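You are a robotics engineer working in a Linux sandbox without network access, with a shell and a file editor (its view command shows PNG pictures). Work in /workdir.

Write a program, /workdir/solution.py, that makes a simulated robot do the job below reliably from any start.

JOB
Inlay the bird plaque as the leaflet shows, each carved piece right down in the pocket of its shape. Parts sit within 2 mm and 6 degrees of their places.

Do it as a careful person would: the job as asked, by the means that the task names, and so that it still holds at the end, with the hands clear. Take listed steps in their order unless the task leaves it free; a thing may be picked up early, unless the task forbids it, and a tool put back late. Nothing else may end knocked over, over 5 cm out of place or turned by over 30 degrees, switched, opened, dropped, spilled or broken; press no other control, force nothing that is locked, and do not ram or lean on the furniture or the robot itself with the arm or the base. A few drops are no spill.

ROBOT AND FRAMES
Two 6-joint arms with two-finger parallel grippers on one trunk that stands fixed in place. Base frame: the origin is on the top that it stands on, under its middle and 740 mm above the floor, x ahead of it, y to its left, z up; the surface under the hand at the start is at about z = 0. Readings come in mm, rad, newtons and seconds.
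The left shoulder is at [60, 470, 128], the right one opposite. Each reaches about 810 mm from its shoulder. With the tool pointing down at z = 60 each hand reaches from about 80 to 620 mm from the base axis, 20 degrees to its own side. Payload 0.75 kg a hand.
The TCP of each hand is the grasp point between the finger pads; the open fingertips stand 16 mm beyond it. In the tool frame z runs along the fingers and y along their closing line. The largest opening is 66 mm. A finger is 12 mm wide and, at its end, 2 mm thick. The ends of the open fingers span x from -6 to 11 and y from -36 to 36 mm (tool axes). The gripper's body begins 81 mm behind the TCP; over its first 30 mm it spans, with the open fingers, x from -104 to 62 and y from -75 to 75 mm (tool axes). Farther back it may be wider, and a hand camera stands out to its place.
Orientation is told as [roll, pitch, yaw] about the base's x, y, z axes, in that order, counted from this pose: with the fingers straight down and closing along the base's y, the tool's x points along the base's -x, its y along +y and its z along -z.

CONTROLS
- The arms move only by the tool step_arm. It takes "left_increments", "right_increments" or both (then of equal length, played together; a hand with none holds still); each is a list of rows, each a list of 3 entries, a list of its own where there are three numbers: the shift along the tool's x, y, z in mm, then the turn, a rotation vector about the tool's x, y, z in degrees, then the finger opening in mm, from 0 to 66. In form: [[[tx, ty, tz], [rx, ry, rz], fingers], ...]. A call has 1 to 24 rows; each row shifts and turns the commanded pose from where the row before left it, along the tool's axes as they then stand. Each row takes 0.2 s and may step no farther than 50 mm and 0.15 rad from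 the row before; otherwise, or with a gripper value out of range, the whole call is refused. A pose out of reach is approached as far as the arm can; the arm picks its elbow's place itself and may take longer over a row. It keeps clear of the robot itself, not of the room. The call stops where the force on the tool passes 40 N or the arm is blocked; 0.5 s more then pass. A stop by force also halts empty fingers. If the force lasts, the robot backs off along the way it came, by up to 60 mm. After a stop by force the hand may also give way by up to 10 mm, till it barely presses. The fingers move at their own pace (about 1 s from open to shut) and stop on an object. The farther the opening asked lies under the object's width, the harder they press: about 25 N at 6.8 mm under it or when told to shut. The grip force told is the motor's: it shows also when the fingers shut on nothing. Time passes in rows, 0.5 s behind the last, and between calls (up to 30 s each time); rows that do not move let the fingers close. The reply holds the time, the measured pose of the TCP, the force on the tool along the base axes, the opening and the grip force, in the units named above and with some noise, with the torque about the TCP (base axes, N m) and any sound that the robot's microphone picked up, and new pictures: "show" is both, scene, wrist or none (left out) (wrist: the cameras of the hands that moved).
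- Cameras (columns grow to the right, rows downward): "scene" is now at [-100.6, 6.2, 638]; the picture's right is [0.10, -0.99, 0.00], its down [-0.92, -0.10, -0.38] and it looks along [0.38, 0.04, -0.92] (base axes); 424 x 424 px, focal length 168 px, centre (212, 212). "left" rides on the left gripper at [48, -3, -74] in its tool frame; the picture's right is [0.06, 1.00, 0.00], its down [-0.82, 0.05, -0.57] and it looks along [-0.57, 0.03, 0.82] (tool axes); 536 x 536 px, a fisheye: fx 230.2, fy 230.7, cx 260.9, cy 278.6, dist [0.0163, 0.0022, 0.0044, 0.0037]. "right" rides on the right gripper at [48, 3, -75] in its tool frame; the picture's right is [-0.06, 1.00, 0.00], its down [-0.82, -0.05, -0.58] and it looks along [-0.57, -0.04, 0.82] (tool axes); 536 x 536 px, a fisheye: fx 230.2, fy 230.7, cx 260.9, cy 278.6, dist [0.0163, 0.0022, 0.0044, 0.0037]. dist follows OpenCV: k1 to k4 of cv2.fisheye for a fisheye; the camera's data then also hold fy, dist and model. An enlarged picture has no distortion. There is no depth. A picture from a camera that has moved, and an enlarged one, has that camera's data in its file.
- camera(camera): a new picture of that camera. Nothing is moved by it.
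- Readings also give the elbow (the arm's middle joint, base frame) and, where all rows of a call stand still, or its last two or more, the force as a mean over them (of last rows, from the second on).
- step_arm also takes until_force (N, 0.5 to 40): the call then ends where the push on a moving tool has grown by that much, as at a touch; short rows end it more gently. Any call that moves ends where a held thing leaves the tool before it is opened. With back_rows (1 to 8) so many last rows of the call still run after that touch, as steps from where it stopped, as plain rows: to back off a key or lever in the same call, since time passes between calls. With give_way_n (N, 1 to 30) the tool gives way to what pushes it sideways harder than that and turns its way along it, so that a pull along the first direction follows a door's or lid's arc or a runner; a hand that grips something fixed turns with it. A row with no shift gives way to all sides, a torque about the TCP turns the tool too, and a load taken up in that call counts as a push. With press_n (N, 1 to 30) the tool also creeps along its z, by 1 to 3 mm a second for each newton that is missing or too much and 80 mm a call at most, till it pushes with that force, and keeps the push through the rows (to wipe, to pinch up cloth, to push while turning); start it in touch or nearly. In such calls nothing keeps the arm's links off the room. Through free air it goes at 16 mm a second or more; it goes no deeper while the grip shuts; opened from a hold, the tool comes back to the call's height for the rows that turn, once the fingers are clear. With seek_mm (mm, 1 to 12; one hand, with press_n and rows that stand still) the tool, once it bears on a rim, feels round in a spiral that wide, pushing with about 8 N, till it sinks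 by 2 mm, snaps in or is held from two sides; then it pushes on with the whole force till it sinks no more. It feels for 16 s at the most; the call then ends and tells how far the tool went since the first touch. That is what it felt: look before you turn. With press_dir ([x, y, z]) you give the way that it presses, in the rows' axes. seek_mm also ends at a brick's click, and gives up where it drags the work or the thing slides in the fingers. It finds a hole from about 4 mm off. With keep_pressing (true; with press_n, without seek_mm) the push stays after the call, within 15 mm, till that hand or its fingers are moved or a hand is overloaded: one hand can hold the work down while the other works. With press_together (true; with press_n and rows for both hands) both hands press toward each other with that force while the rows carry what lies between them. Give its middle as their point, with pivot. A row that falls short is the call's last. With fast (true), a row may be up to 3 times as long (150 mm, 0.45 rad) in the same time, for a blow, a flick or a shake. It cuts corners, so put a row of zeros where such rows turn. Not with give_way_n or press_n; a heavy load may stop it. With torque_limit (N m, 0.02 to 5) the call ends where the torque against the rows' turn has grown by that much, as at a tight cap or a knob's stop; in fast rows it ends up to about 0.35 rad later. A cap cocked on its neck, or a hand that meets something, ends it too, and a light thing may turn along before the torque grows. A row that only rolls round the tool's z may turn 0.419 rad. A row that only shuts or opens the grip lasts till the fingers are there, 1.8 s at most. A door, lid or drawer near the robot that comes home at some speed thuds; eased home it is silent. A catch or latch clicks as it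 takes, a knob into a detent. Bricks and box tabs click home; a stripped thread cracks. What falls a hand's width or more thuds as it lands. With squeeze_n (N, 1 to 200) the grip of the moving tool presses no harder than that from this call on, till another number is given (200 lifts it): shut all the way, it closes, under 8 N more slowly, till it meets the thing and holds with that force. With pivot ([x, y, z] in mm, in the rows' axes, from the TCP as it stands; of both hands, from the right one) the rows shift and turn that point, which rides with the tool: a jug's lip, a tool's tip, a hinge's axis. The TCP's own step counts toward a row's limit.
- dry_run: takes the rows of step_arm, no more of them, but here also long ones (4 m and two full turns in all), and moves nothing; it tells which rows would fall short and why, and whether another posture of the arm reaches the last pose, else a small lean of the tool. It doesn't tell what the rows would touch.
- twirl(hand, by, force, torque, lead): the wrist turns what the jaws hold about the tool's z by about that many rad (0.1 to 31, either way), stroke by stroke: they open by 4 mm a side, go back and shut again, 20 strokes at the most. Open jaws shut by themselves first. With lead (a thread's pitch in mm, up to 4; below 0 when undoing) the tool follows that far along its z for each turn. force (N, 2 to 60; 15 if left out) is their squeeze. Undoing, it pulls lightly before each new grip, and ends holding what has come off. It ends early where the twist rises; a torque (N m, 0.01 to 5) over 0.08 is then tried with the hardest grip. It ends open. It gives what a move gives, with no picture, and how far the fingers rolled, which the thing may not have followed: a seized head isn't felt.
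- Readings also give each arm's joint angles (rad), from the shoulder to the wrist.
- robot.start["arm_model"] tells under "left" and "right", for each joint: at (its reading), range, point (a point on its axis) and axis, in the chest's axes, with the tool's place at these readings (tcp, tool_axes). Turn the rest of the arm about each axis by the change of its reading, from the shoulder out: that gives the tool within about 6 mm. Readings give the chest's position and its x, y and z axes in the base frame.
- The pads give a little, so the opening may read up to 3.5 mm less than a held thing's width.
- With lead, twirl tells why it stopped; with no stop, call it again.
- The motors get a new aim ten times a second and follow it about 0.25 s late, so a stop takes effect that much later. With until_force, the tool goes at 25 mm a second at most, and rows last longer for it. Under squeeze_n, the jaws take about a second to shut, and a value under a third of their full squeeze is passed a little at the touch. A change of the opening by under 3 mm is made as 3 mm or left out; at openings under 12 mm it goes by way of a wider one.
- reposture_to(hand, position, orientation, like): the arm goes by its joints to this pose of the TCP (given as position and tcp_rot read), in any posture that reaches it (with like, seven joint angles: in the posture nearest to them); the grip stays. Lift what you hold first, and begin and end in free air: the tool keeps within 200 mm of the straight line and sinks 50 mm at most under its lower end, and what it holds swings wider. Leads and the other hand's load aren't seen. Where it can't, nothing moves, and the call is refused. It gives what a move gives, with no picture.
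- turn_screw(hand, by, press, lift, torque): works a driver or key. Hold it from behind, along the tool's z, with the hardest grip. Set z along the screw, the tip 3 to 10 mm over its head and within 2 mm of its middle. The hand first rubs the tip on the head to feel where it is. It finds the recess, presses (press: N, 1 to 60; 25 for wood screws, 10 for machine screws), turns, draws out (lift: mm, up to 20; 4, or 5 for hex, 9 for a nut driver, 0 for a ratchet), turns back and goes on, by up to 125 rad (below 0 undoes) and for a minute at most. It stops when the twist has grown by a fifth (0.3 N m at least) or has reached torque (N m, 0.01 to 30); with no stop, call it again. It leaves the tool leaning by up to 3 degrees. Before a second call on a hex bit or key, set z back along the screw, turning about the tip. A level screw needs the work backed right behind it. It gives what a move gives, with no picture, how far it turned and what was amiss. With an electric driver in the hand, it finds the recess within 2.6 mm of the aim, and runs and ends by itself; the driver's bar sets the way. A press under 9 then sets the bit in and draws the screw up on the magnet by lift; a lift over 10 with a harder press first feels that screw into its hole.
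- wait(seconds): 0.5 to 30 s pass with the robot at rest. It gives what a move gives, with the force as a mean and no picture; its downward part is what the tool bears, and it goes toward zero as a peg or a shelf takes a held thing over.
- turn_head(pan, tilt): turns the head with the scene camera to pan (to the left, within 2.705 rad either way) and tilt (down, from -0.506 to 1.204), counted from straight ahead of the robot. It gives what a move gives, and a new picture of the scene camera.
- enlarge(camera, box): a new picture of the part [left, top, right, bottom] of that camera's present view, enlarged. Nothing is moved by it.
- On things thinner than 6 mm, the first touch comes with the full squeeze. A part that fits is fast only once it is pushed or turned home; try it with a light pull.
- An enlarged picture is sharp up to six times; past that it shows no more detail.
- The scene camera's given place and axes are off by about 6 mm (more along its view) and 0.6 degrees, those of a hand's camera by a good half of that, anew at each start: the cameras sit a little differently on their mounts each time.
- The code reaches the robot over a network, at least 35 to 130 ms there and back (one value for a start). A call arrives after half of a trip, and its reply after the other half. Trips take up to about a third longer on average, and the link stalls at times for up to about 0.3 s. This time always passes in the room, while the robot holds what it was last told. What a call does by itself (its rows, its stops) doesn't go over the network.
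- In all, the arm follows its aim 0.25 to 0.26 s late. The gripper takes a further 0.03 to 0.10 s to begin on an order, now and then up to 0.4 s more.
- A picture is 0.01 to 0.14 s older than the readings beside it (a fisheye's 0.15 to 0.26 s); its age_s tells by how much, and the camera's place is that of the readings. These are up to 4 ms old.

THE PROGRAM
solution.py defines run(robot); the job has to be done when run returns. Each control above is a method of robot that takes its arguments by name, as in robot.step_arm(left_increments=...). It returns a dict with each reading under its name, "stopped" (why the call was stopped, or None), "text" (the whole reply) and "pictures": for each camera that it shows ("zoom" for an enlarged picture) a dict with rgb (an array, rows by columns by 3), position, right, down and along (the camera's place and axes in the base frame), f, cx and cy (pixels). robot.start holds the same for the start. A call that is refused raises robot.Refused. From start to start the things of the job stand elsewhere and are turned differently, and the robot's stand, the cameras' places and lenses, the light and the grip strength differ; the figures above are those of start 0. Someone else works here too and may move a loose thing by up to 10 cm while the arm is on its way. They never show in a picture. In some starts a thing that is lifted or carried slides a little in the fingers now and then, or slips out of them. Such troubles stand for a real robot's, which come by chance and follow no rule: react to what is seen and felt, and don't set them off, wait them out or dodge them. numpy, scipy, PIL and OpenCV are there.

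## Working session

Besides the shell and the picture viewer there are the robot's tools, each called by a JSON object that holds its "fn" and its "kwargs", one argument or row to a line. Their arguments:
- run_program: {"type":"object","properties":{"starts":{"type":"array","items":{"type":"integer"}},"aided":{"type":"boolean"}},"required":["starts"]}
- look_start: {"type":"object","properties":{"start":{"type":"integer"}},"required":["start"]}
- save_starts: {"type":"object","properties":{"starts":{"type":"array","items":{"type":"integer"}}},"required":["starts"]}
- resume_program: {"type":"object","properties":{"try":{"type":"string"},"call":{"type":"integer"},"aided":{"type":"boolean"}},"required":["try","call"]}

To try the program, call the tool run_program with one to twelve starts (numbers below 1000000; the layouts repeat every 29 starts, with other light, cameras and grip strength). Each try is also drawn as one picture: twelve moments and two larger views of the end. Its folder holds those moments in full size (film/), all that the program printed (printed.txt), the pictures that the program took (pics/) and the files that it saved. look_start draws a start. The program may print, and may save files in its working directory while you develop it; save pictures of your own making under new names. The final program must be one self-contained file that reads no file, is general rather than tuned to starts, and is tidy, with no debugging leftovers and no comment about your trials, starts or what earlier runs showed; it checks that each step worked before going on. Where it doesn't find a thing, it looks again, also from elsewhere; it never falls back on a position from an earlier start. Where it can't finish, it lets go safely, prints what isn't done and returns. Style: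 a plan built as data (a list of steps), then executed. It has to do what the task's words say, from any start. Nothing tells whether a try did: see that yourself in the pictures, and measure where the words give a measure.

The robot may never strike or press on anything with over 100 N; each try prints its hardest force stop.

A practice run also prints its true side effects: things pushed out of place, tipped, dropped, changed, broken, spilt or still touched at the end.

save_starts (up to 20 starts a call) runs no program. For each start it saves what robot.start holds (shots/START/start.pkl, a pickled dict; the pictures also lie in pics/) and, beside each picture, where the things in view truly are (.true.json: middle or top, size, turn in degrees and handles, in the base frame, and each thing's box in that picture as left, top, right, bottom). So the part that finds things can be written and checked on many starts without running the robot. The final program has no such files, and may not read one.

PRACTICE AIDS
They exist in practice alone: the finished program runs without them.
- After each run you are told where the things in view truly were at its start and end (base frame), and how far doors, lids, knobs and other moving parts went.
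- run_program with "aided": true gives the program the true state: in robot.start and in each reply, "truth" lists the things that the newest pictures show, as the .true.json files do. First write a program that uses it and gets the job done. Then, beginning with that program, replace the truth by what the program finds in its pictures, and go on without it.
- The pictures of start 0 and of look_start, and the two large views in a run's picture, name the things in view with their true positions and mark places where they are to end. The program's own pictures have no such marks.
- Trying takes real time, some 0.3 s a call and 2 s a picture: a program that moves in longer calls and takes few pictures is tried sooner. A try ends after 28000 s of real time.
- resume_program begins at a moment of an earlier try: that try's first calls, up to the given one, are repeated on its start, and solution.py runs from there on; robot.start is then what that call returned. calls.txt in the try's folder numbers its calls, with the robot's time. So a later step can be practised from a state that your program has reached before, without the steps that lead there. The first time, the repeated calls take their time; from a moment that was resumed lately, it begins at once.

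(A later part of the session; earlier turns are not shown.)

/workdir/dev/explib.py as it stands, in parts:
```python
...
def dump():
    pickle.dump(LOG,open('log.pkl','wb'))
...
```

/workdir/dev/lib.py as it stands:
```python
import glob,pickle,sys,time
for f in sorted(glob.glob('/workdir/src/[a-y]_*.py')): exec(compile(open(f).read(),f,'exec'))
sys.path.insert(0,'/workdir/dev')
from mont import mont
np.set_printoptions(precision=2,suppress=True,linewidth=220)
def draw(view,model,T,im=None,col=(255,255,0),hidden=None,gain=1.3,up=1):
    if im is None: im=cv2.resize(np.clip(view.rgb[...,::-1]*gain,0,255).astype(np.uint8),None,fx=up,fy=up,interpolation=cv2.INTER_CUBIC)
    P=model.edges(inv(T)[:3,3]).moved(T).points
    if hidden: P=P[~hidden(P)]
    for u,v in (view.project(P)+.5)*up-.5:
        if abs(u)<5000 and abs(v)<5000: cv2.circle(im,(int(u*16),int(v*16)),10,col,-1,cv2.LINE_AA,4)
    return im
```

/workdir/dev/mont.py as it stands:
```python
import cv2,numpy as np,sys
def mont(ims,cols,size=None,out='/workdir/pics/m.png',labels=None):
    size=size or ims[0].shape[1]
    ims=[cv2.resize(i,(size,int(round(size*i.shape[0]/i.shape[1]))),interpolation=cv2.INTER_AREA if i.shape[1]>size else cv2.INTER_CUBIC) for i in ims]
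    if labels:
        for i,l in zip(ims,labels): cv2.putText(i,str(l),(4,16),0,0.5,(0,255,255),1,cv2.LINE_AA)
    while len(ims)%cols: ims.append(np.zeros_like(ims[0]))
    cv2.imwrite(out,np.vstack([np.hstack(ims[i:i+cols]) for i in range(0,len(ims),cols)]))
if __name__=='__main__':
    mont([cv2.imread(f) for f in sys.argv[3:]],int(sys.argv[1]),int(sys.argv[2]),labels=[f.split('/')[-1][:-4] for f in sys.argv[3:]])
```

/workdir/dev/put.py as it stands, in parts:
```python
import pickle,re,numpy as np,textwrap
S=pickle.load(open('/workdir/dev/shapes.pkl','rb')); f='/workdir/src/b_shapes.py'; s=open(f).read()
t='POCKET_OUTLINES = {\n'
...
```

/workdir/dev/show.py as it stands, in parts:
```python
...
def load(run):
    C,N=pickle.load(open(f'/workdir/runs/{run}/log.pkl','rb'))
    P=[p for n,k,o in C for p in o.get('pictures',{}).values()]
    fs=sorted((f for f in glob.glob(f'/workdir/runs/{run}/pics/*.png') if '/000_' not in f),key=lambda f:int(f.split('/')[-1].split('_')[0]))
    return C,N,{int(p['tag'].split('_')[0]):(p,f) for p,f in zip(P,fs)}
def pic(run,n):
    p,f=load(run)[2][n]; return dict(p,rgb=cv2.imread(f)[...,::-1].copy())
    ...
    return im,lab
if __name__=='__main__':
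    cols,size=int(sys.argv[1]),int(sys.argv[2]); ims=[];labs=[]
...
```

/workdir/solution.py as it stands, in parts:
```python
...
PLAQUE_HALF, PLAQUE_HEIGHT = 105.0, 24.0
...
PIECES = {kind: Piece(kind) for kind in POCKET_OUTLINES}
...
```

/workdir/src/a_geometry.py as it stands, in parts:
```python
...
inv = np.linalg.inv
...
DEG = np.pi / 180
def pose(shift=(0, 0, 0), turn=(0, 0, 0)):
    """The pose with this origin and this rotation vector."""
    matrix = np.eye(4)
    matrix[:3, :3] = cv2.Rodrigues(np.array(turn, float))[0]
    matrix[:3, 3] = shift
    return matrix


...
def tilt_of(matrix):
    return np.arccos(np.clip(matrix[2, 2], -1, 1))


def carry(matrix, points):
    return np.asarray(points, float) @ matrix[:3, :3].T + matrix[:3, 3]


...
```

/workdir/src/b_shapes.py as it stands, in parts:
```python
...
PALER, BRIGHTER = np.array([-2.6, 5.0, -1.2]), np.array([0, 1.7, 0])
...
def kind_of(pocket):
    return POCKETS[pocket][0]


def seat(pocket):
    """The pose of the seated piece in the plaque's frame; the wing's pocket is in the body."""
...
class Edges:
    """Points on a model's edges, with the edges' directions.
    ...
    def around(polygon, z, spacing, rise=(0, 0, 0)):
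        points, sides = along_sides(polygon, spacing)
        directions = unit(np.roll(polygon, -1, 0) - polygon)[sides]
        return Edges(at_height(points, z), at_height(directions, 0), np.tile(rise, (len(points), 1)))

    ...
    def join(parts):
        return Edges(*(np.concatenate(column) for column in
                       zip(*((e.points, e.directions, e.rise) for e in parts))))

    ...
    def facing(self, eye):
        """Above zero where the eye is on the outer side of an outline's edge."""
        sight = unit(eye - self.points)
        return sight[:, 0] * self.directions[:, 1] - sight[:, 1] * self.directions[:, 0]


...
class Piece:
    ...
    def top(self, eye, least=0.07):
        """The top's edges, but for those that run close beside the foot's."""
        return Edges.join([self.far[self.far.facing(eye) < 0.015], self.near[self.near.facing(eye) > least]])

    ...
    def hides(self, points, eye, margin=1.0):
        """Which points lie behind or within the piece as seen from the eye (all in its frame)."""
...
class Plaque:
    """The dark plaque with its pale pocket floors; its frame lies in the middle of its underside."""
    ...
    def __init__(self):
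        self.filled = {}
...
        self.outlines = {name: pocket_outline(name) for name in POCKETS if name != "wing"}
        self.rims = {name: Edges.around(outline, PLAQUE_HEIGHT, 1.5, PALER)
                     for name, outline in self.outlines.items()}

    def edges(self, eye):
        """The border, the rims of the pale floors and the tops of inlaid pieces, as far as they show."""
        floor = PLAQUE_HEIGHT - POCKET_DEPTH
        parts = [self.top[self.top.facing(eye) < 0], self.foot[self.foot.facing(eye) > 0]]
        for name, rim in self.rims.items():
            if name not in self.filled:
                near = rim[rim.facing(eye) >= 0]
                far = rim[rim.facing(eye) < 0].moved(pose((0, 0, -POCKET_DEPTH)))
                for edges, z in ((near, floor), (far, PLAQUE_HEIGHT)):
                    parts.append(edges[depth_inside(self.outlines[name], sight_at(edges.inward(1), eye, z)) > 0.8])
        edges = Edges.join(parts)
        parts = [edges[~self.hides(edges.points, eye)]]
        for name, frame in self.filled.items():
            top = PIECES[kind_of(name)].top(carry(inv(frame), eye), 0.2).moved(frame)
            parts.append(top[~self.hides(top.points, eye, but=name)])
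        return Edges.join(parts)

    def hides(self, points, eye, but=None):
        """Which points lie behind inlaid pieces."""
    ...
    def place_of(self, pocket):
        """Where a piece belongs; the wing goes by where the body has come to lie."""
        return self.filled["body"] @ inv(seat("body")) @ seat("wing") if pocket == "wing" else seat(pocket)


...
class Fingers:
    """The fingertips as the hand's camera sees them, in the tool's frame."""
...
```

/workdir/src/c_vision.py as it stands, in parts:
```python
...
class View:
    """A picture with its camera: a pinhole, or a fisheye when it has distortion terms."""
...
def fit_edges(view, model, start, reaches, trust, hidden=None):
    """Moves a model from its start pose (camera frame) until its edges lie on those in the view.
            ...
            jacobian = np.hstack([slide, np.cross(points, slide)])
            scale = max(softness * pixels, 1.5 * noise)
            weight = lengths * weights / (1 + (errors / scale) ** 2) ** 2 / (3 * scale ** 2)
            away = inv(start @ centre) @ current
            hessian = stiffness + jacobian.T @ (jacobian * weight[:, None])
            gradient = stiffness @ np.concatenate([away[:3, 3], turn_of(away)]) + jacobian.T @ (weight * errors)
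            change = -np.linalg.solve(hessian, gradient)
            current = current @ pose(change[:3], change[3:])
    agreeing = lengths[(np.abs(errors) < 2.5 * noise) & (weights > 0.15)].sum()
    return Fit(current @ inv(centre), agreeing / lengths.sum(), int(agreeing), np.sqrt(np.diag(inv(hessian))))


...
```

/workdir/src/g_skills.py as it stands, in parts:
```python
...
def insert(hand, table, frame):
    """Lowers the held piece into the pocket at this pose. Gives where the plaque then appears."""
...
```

View /workdir/pics/m.png

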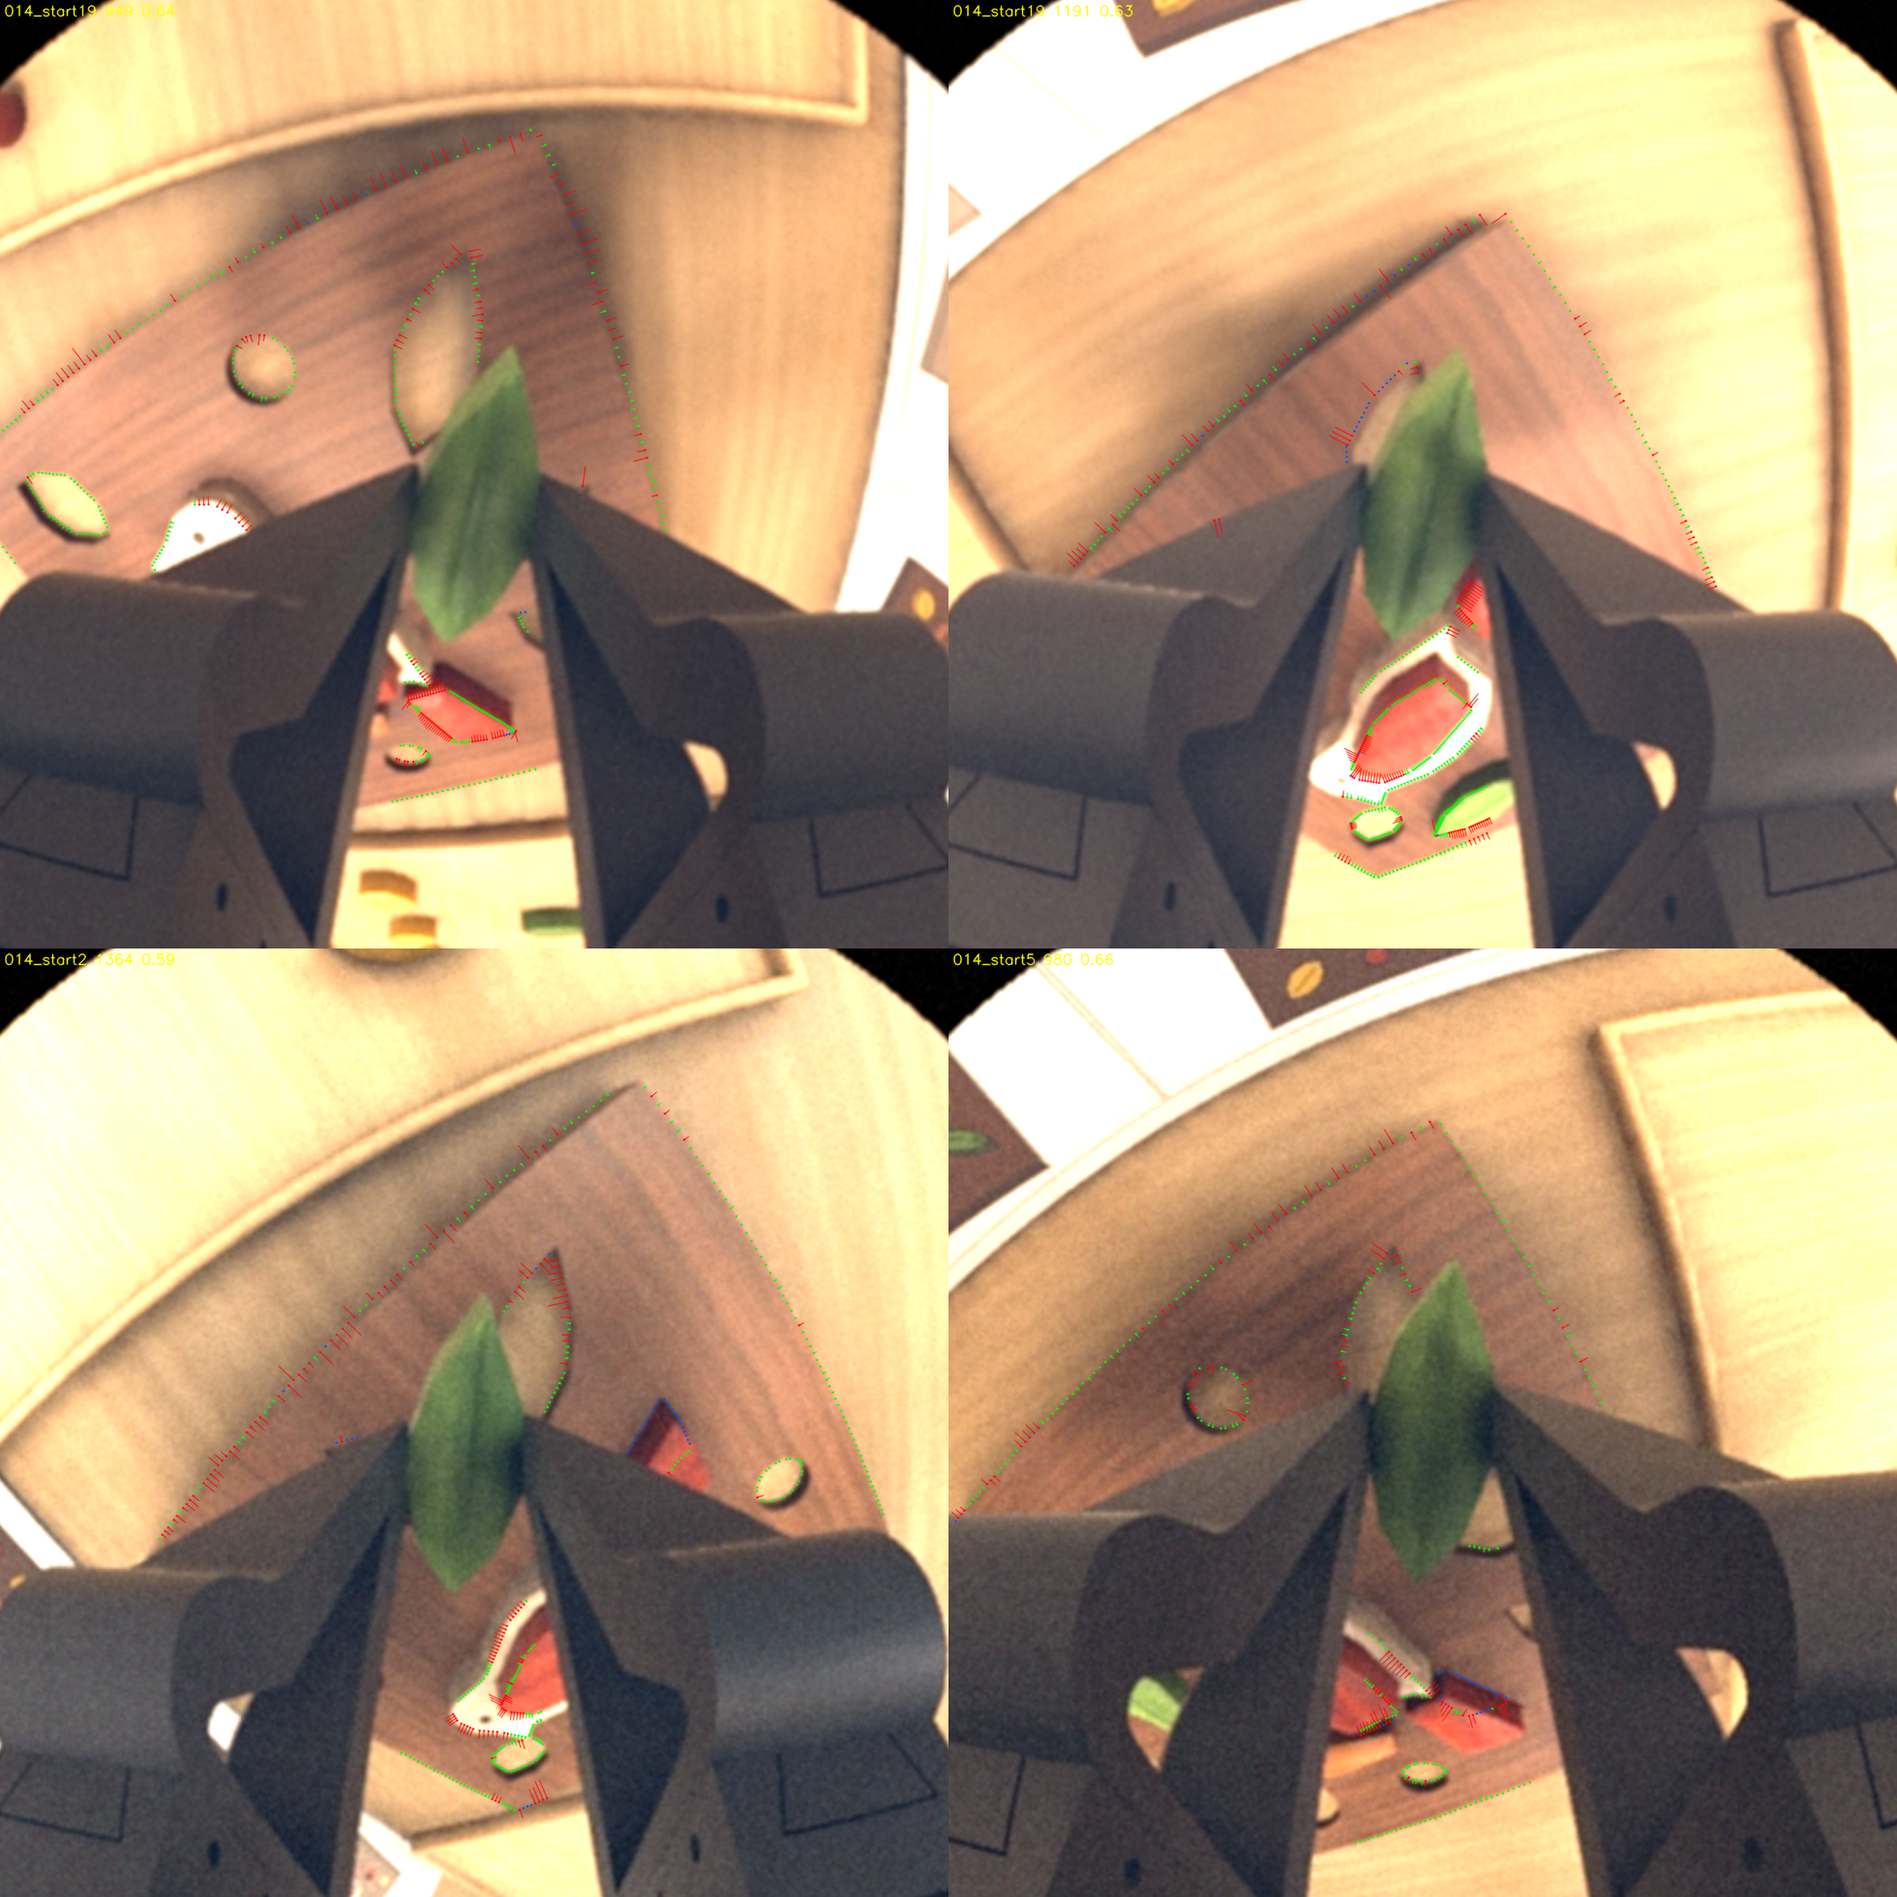

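```bash
cd /workdir && cat > dev/q3.py <<'EOF'
"""dataset: plaque sightings while the held piece was in its pocket, and those after letting go"""
from lib import *
from show import load,pic
out=[]
for run in sys.argv[2:]:
    C,N,P=load(run); by={}
    for n in N: by[int(n['tag'].split('_')[0])]=n
    done={}; pend=[]; L=open(f'/workdir/runs/{run}/log.txt').readlines(); cnt={}
    for l in L:
        k=int(l.split()[0][1:])
        if '=====' in l: pocket=l.split('=====')[1].strip()
        if ' held ' in l: hk=k; pend=[]
        if 'fit plaque' in l: pk=k
        if '  lower ' in l and k==pk and float(l.split('[')[1].split()[2])<3.2: pend=[(hk,k)]
        if 'RESULT' in l:
            done.pop(pocket,None); cnt[pocket]=cnt.get(pocket,0)+1
            if float(l.split('] ')[1].split()[0])>.6 and cnt[pocket]<=3:
              for hk_,k_ in pend:
                n=by[hk_]; h=n['hand']; v=View(pic(run,hk_)); kind=kind_of(pocket)
                f=fit_edges(v,PIECES[kind],n['pose'],(1.2,.7,.5,.5),(3,.15),lambda Q:Fingers(h['width']).hides(carry(h['camera'],Q),h['camera'][:3,3]))
                fl={**done,**by[k_]['filled']}; fl.pop(pocket,None)
                out.append(dict(run=run,k=k_,pocket=pocket,filled=fl,hand=by[k_]['hand'],pose=by[k_]['pose'],piece=f.pose,held=True))
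              n=by[k]; h=n['hand']; v=View(pic(run,k)); pn=by[pk]; fl={**done,**pn['filled']}; fl.pop(pocket,None)
              into=inv(pn['pose']); pl=Plaque(); pl.filled=fl; place=pl.place_of(pocket)
              hid=lambda Q:Fingers(h['width']).hides(carry(h['camera'],Q),h['camera'][:3,3])|(carry(into,Q)[:,2]<place[2,3]+6.3)|pl.hides(carry(into,Q),into[:3,3])
              f=fit_edges(v,PIECES[kind_of(pocket)],n['pose'],(1.2,.7,.5,.5),(3,.06),hid)
              out.append(dict(run=run,k=pk,pocket=pocket,filled=fl,hand=pn['hand'],pose=pn['pose'],piece=f.pose,held=False))
            done[pocket]=seat(pocket); pend=[]
pickle.dump(out,open(sys.argv[1],'wb')); print(len(out),sum(d['held'] for d in out))
EOF
python3 dev/q3.py dev/seat14.pkl 014_start19 014_start2 014_start5 014_start9
cat > dev/q4.py <<'EOF'
from lib import *
import lib
from show import load,pic
D=pickle.load(open('/workdir/dev/seat14.pkl','rb'))
for d in D: d['view']=View(pic(d['run'],d['k'])); d['view'].smooth
def test(name,make,verbose=False):
    R=[]
    for d in D:
        h=d['hand']; pl=make(); pl.filled=dict(d['filled']); pl.rims.pop(d['pocket'],None); model=PIECES[kind_of(d['pocket'])]; into=inv(d['piece'])
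        hid=lambda Q:Fingers(h['width']).hides(carry(h['camera'],Q),h['camera'][:3,3])|model.hides(carry(into,Q),into[:3,3],1.5)
        f=lib.fit_edges(d['view'],pl,d['pose'],(3,1.5,1,1),(10,.08),hid)
        place=f.pose@pl.place_of(d['pocket']); off=inv(place)@d['piece']; e=(h['camera']@place)[:3,:3]@(off[:3,3]*(1,1,0))
        R.append((d['held'],f.support,e[0],e[1],off[2,3],tilt_of(off)/DEG,*f.spread[:3]))
        if verbose and (np.hypot(e[0],e[1])>1 or f.support<.62): print('   ',d['run'],d['k'],d['pocket'],np.array(R[-1]))
    R=np.array(R); H=R[:,0]>0
    print('%-22s'%name,'sup',np.percentile(R[:,1],[2,10,50]),'held xy mean',R[H,2:4].mean(0),'sd',R[H,2:4].std(0),'p90 %.2f'%np.percentile(np.hypot(R[H,2],R[H,3]),90),'| free xyz mean',R[~H,2:5].mean(0),'sd',R[~H,2:5].std(0),'tilt %.2f'%np.median(R[~H,5]))
def variant(foot,crease,paler=PALER,lim=.04):
    class V(Plaque):
        def __init__(s):
            super().__init__(); s.top.rise[:]=-paler; s.foot.rise[:]=-paler
            for r in s.rims.values(): r.rise[:]=paler
            s.crease=Edges.around(s.outline,PLAQUE_HEIGHT,2.5,crease if crease is not None else (0,0,0))
            if not foot: s.foot=s.foot[:0]
        def edges(s,eye):
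            e=super().edges(eye)
            return e if crease is None else Edges.join([e,s.crease[s.crease.facing(eye)>lim]])
    return V
if __name__=='__main__':
    test('foot',variant(1,None),True)
    test('crease any',variant(0,(0,0,0)))
    test('crease bright',variant(0,BRIGHTER))
    test('both',variant(1,BRIGHTER))
    test('crease chroma',variant(0,BRIGHTER,np.array([-3.4,5.4,-1.4])))
    test('crease luma',variant(0,BRIGHTER,np.array([-1.6,4,-.8])))
EOF
time python3 dev/q4.py
```

```text
139 68
    014_start19 178 tail [ 0.    0.87 -1.12 -0.14 -0.54  1.66  0.02  0.03  0.06]
    014_start19 896 left long leaf [ 1.    0.82 -1.4   0.29 -0.7   0.15  0.05  0.05  0.05]
    014_start19 973 upper long leaf [ 0.    0.65 -1.07  0.14 -0.38  0.73  0.09  0.08  0.1 ]
    014_start19 1213 lower long leaf [ 1.    0.65 -1.04  2.49 -0.05  1.9   0.1   0.18  0.17]
    014_start19 1274 lower long leaf [ 1.    0.58 -1.2  -0.29 -0.64  0.55  0.08  0.08  0.16]
    014_start19 1324 lower long leaf [ 1.    0.6  -1.18 -0.47 -0.38  0.34  0.06  0.08  0.15]
    014_start19 1331 lower long leaf [ 0.    0.6  -1.14 -0.14 -0.24  0.73  0.07  0.08  0.15]
    014_start19 1732 upper short leaf [ 1.    0.57 -0.8  -0.16  0.21  0.95  0.14  0.15  0.13]
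    014_start19 2347 lower berry [1.   0.56 0.04 0.02 0.71 0.33 0.06 0.06 0.11]
    014_start19 2353 lower berry [ 0.    0.6   0.47 -0.12  0.92  0.16  0.05  0.05  0.1 ]
    014_start19 2391 lower berry [ 1.    0.6   0.05 -0.31  0.4   0.48  0.06  0.06  0.08]
    014_start2 225 tail [ 1.    0.84 -1.53  0.18 -1.74  0.53  0.08  0.04  0.09]
    014_start2 275 tail [ 1.    0.73 -2.    0.24  0.47  1.33  0.08  0.06  0.09]
    014_start2 282 tail [ 0.    0.72  1.13 -0.32  0.45  0.48  0.07  0.07  0.07]
    014_start2 1161 left long leaf [ 1.    0.57 -1.25  0.09 -0.46  0.11  0.05  0.06  0.06]
    014_start2 1168 left long leaf [ 0.    0.63 -1.18  0.05 -0.68  0.27  0.05  0.07  0.07]
    014_start2 1349 lower long leaf [ 0.    0.71 -1.14  0.12 -0.05  0.2   0.09  0.07  0.09]
    014_start2 1397 lower long leaf [ 0.    0.72 -1.05  0.26 -0.09  0.28  0.1   0.07  0.09]
    014_start2 1738 right short leaf [1.   0.71 1.26 0.46 0.47 1.43 0.04 0.05 0.06]
    014_start5 193 tail [ 0.    0.82  0.99 -0.58  0.28  0.49  0.06  0.04  0.05]
    014_start5 237 tail [ 1.    0.76 -1.39  0.55 -0.92  0.84  0.08  0.04  0.1 ]
    014_start5 245 tail [ 0.    0.79  1.   -0.57  0.34  0.36  0.07  0.05  0.06]
    014_start5 959 left long leaf [ 1.    0.74 -1.47 -0.35 -0.49  1.13  0.05  0.04  0.06]
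    014_start9 181 tail [ 1.    0.87 -0.56 -0.88 -0.41  0.47  0.08  0.04  0.08]
    014_start9 495 branch [ 1.    0.87 -0.88  0.64 -0.9   0.44  0.04  0.09  0.07]
    014_start9 707 branch [ 1.    0.86 -0.83 -0.76  0.16  6.03  0.04  0.09  0.07]
    014_start9 1473 lower long leaf [ 1.    0.91 -0.96 -0.38 -0.    1.3   0.07  0.16  0.1 ]
    014_start9 1836 right short leaf [ 1.    0.61 -0.44 -0.91 -0.96  1.29  0.04  0.06  0.1 ]
    014_start9 1842 right short leaf [ 0.    0.63 -0.29 -1.08 -1.1   1.46  0.04  0.06  0.07]
foot                   sup [0.58 0.63 0.77] held xy mean [-0.37 -0.01] sd [0.57 0.51] p90 1.29 | free xyz mean [-0.1  -0.1   0.24] sd [0.55 0.37 0.52] tilt 0.64
crease any             sup [0.59 0.65 0.77] held xy mean [-0.35 -0.01] sd [0.59 0.41] p90 1.26 | free xyz mean [-0.09 -0.09  0.24] sd [0.58 0.39 0.49] tilt 0.64
crease bright          sup [0.57 0.63 0.77] held xy mean [-0.32  0.  ] sd [0.59 0.43] p90 1.27 | free xyz mean [-0.09 -0.09  0.24] sd [0.59 0.4  0.49] tilt 0.64
both                   sup [0.53 0.61 0.76] held xy mean [-0.36 -0.  ] sd [0.57 0.5 ] p90 1.29 | free xyz mean [-0.06 -0.08  0.27] sd [0.59 0.38 0.53] tilt 0.64
crease chroma          sup [0.57 0.64 0.75] held xy mean [-0.31 -0.  ] sd [0.59 0.42] p90 1.31 | free xyz mean [-0.07 -0.1   0.26] sd [0.58 0.39 0.49] tilt 0.66
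crease luma            sup [0.57 0.62 0.77] held xy mean [-0.33 -0.01] sd [0.59 0.45] p90 1.28 | free xyz mean [-0.1  -0.09  0.23] sd [0.59 0.4  0.48] tilt 0.64
real	1m25.212s
user	1m21.053s
sys	0m0.517s
```

```bash
cd /workdir && cat > dev/ed.py <<'EOF'
def sub(path, old, new):
    path='/workdir/'+path; s=open(path).read(); assert s.count(old)==1,(path,old,s.count(old)); open(path,'w').write(s.replace(old,new))
EOF
python3 - <<'EOF'
import sys; sys.path.insert(0,'dev')
from ed import sub
b='src/b_shapes.py'
sub(b,'''        self.top = Edges.around(self.outline, PLAQUE_HEIGHT, 2.5, -PALER)
        self.foot = Edges.around(self.outline, 0, 2.5, -PALER)
''','''        self.far = Edges.around(self.outline, PLAQUE_HEIGHT, 2.5, -PALER)
        self.near = Edges.around(self.outline, PLAQUE_HEIGHT, 2.5)
''')
sub(b,"[self.top[self.top.facing(eye) < 0], self.foot[self.foot.facing(eye) > 0]]","[self.far[self.far.facing(eye) < 0], self.near[self.near.facing(eye) > 0.04]]")
sub('src/c_vision.py',"(np.abs(errors) < 2.5 * noise)","(np.abs(errors) < 1.1)")
EOF
time python3 dev/k6.py 014_start19 014_start2 014_start5 014_start9; cat dev/k5.py; time python3 dev/k5.py 2>&1 | tail -30
```

```text
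014_start19 bo25:96 wi68:95 ta110:95 br193:96 br417:95 br457:95 le883:93 le949:83 le988:85 le1032:87 le1191:90 le1241:88 le1302:90 le1606:96 le1715:94 le1758:86 le1795:94 be1838:96 be1946:85 be2030:83 be2329:92 be2368:92 be2421:89
014_start2 bo22:94 wi58:95 ta117:88 ta159:90 ta250:93 br578:93 br812:91 br854:88 le1146:86 le1190:96 le1231:88 le1276:91 le1319:93 le1364:84 le1664:91 le1705:94 le1761:94 le1802:94 le2057:91 be2099:83 be2150:88 be2185:92 be2227:91
014_start5 bo22:98 wi65:95 ta106:98 ta150:94 ta212:93 br493:91 br539:90 br584:93 le933:95 le980:87 le1026:85 le1071:82 le1311:98 le1353:98 le1396:98 le1709:87 le1755:77 le1801:82 le1846:80 le1975:88 le2014:86 le2066:80 be2357:84 be2404:89 be2447:88 be2482:89
014_start9 bo22:97 wi65:95 ta115:95 ta158:85 ta204:90 br447:96 br518:92 br557:92 le1045:83 le1083:85 le1390:93 le1528:76 le1603:73 le1669:84 le1826:92 le1861:69 le1896:79 be1965:87 be2008:82 be2047:80 be2091:80
from v2 import *
import lib
from show import load,pic
R={k:([],[]) for k in PIECES}
def views(run):
    if run.startswith('011'): return [o['pictures']['zoom'] for t,o in pickle.load(open(f'/workdir/runs/{run}/log.pkl','rb')) if t=='scene']
    C=load(run)[0]; return [pic(run,i+1) for i,c in enumerate(C) if c[1].get('camera')=='scene'][:3]
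for run in sys.argv[1:]:
    s=int(run.split('start')[1]); TR=truths(s%29); V=views(run)
    class Rb:
        start=pickle.load(open(f'/workdir/shots/{s%29}/start.pkl','rb')); it=iter(V)
        def enlarge(self,**k): return {'pictures':{'zoom':next(self.it)}}
    cands=[]
    lib.print=lambda *a: cands.append(a) if a[0]=='   cand' else None
    T=Table(Rb()); t0=time.time(); T.survey(list(PIECES))
    for _,k,p,txt in cands:
        d=min([norm(c[:2]-p[:2]) for n,c,y in TR if n==k]+[99]); R[k][int(d>25)].append([*map(float,txt.split()),s,p[2]])
    miss=[n for n,c,y in TR if n in PIECES and not any(p.kind==n and norm(p.frame[:2,3]-c[:2])<25 for p in T.loose)]
    print(run,'%.1fs'%(time.time()-t0),len(T.loose),'missing',miss)
for k,(a,b) in R.items():
    a=np.array(a); print(k,'true n',len(a),'min',a[:,:3].min(0),'min prod %.2f'%(a[:,0]*a[:,1]*a[:,2]**.5).min(), 'false',len(b),[(x[:3],x[3],int(x[4])) for x in sorted(b,key=lambda x:-x[0]*x[1]*x[2]**.5)[:3]])
Traceback (most recent call last):
  File "/workdir/dev/k5.py", line 21, in <module>
    a=np.array(a); print(k,'true n',len(a),'min',a[:,:3].min(0),'min prod %.2f'%(a[:,0]*a[:,1]*a[:,2]**.5).min(), 'false',len(b),[(x[:3],x[3],int(x[4])) for x in sorted(b,key=lambda x:-x[0]*x[1]*x[2]**.5)[:3]])
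                                                 ~^^^^^^
IndexError: too many indices for array: array is 1-dimensional, but 2 were indexed
real	0m52.631s
user	0m51.159s
sys	0m0.260s

real	0m0.594s
user	0m0.571s
sys	0m0.045s
```

```bash
cd /workdir && python3 dev/k6.py 014_start9 014_start5 1528 1603 1861 1755 && (time python3 dev/k5.py 011_start10 011_start13 011_start16 011_start22 011_start8 014_start19 014_start2 014_start5 014_start9 2>&1 | tail -30 | cut -c1-260)
```

```text
014_start9 le1528:76 le1603:73 le1861:69
014_start5 le1755:77
011_start10 3.9s 12 missing []
011_start13 4.2s 13 missing []
011_start16 3.9s 12 missing []
011_start22 3.8s 13 missing []
011_start8 4.1s 13 missing []
014_start19 3.5s 12 missing []
014_start2 3.6s 12 missing []
014_start5 3.6s 13 missing []
014_start9 3.6s 14 missing []
body true n 15 min [0.87 0.46 0.54] min prod 0.32 false 0 []
wing true n 16 min [0.97 0.49 0.72] min prod 0.44 false 0 []
tail true n 17 min [0.95 0.55 0.69] min prod 0.45 false 3 [([0.78, 0.62, 0.8], 19, 6), ([0.77, 0.62, 0.81], 22, 6), ([0.79, 0.59, 0.8], 5, 6)]
branch true n 9 min [0.93 0.67 0.41] min prod 0.44 false 8 [([0.81, 0.45, 0.31], 9, 24), ([0.79, 0.44, 0.33], 8, 24), ([0.79, 0.41, 0.34], 5, 24)]
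long leaf true n 37 min [0.96 0.5  0.55] min prod 0.41 false 0 []
short leaf true n 36 min [0.88 0.62 0.58] min prod 0.46 false 0 []
berry true n 27 min [0.97 0.49 0.79] min prod 0.44 false 0 []
real	0m36.960s
user	0m39.391s
sys	0m0.325s
```

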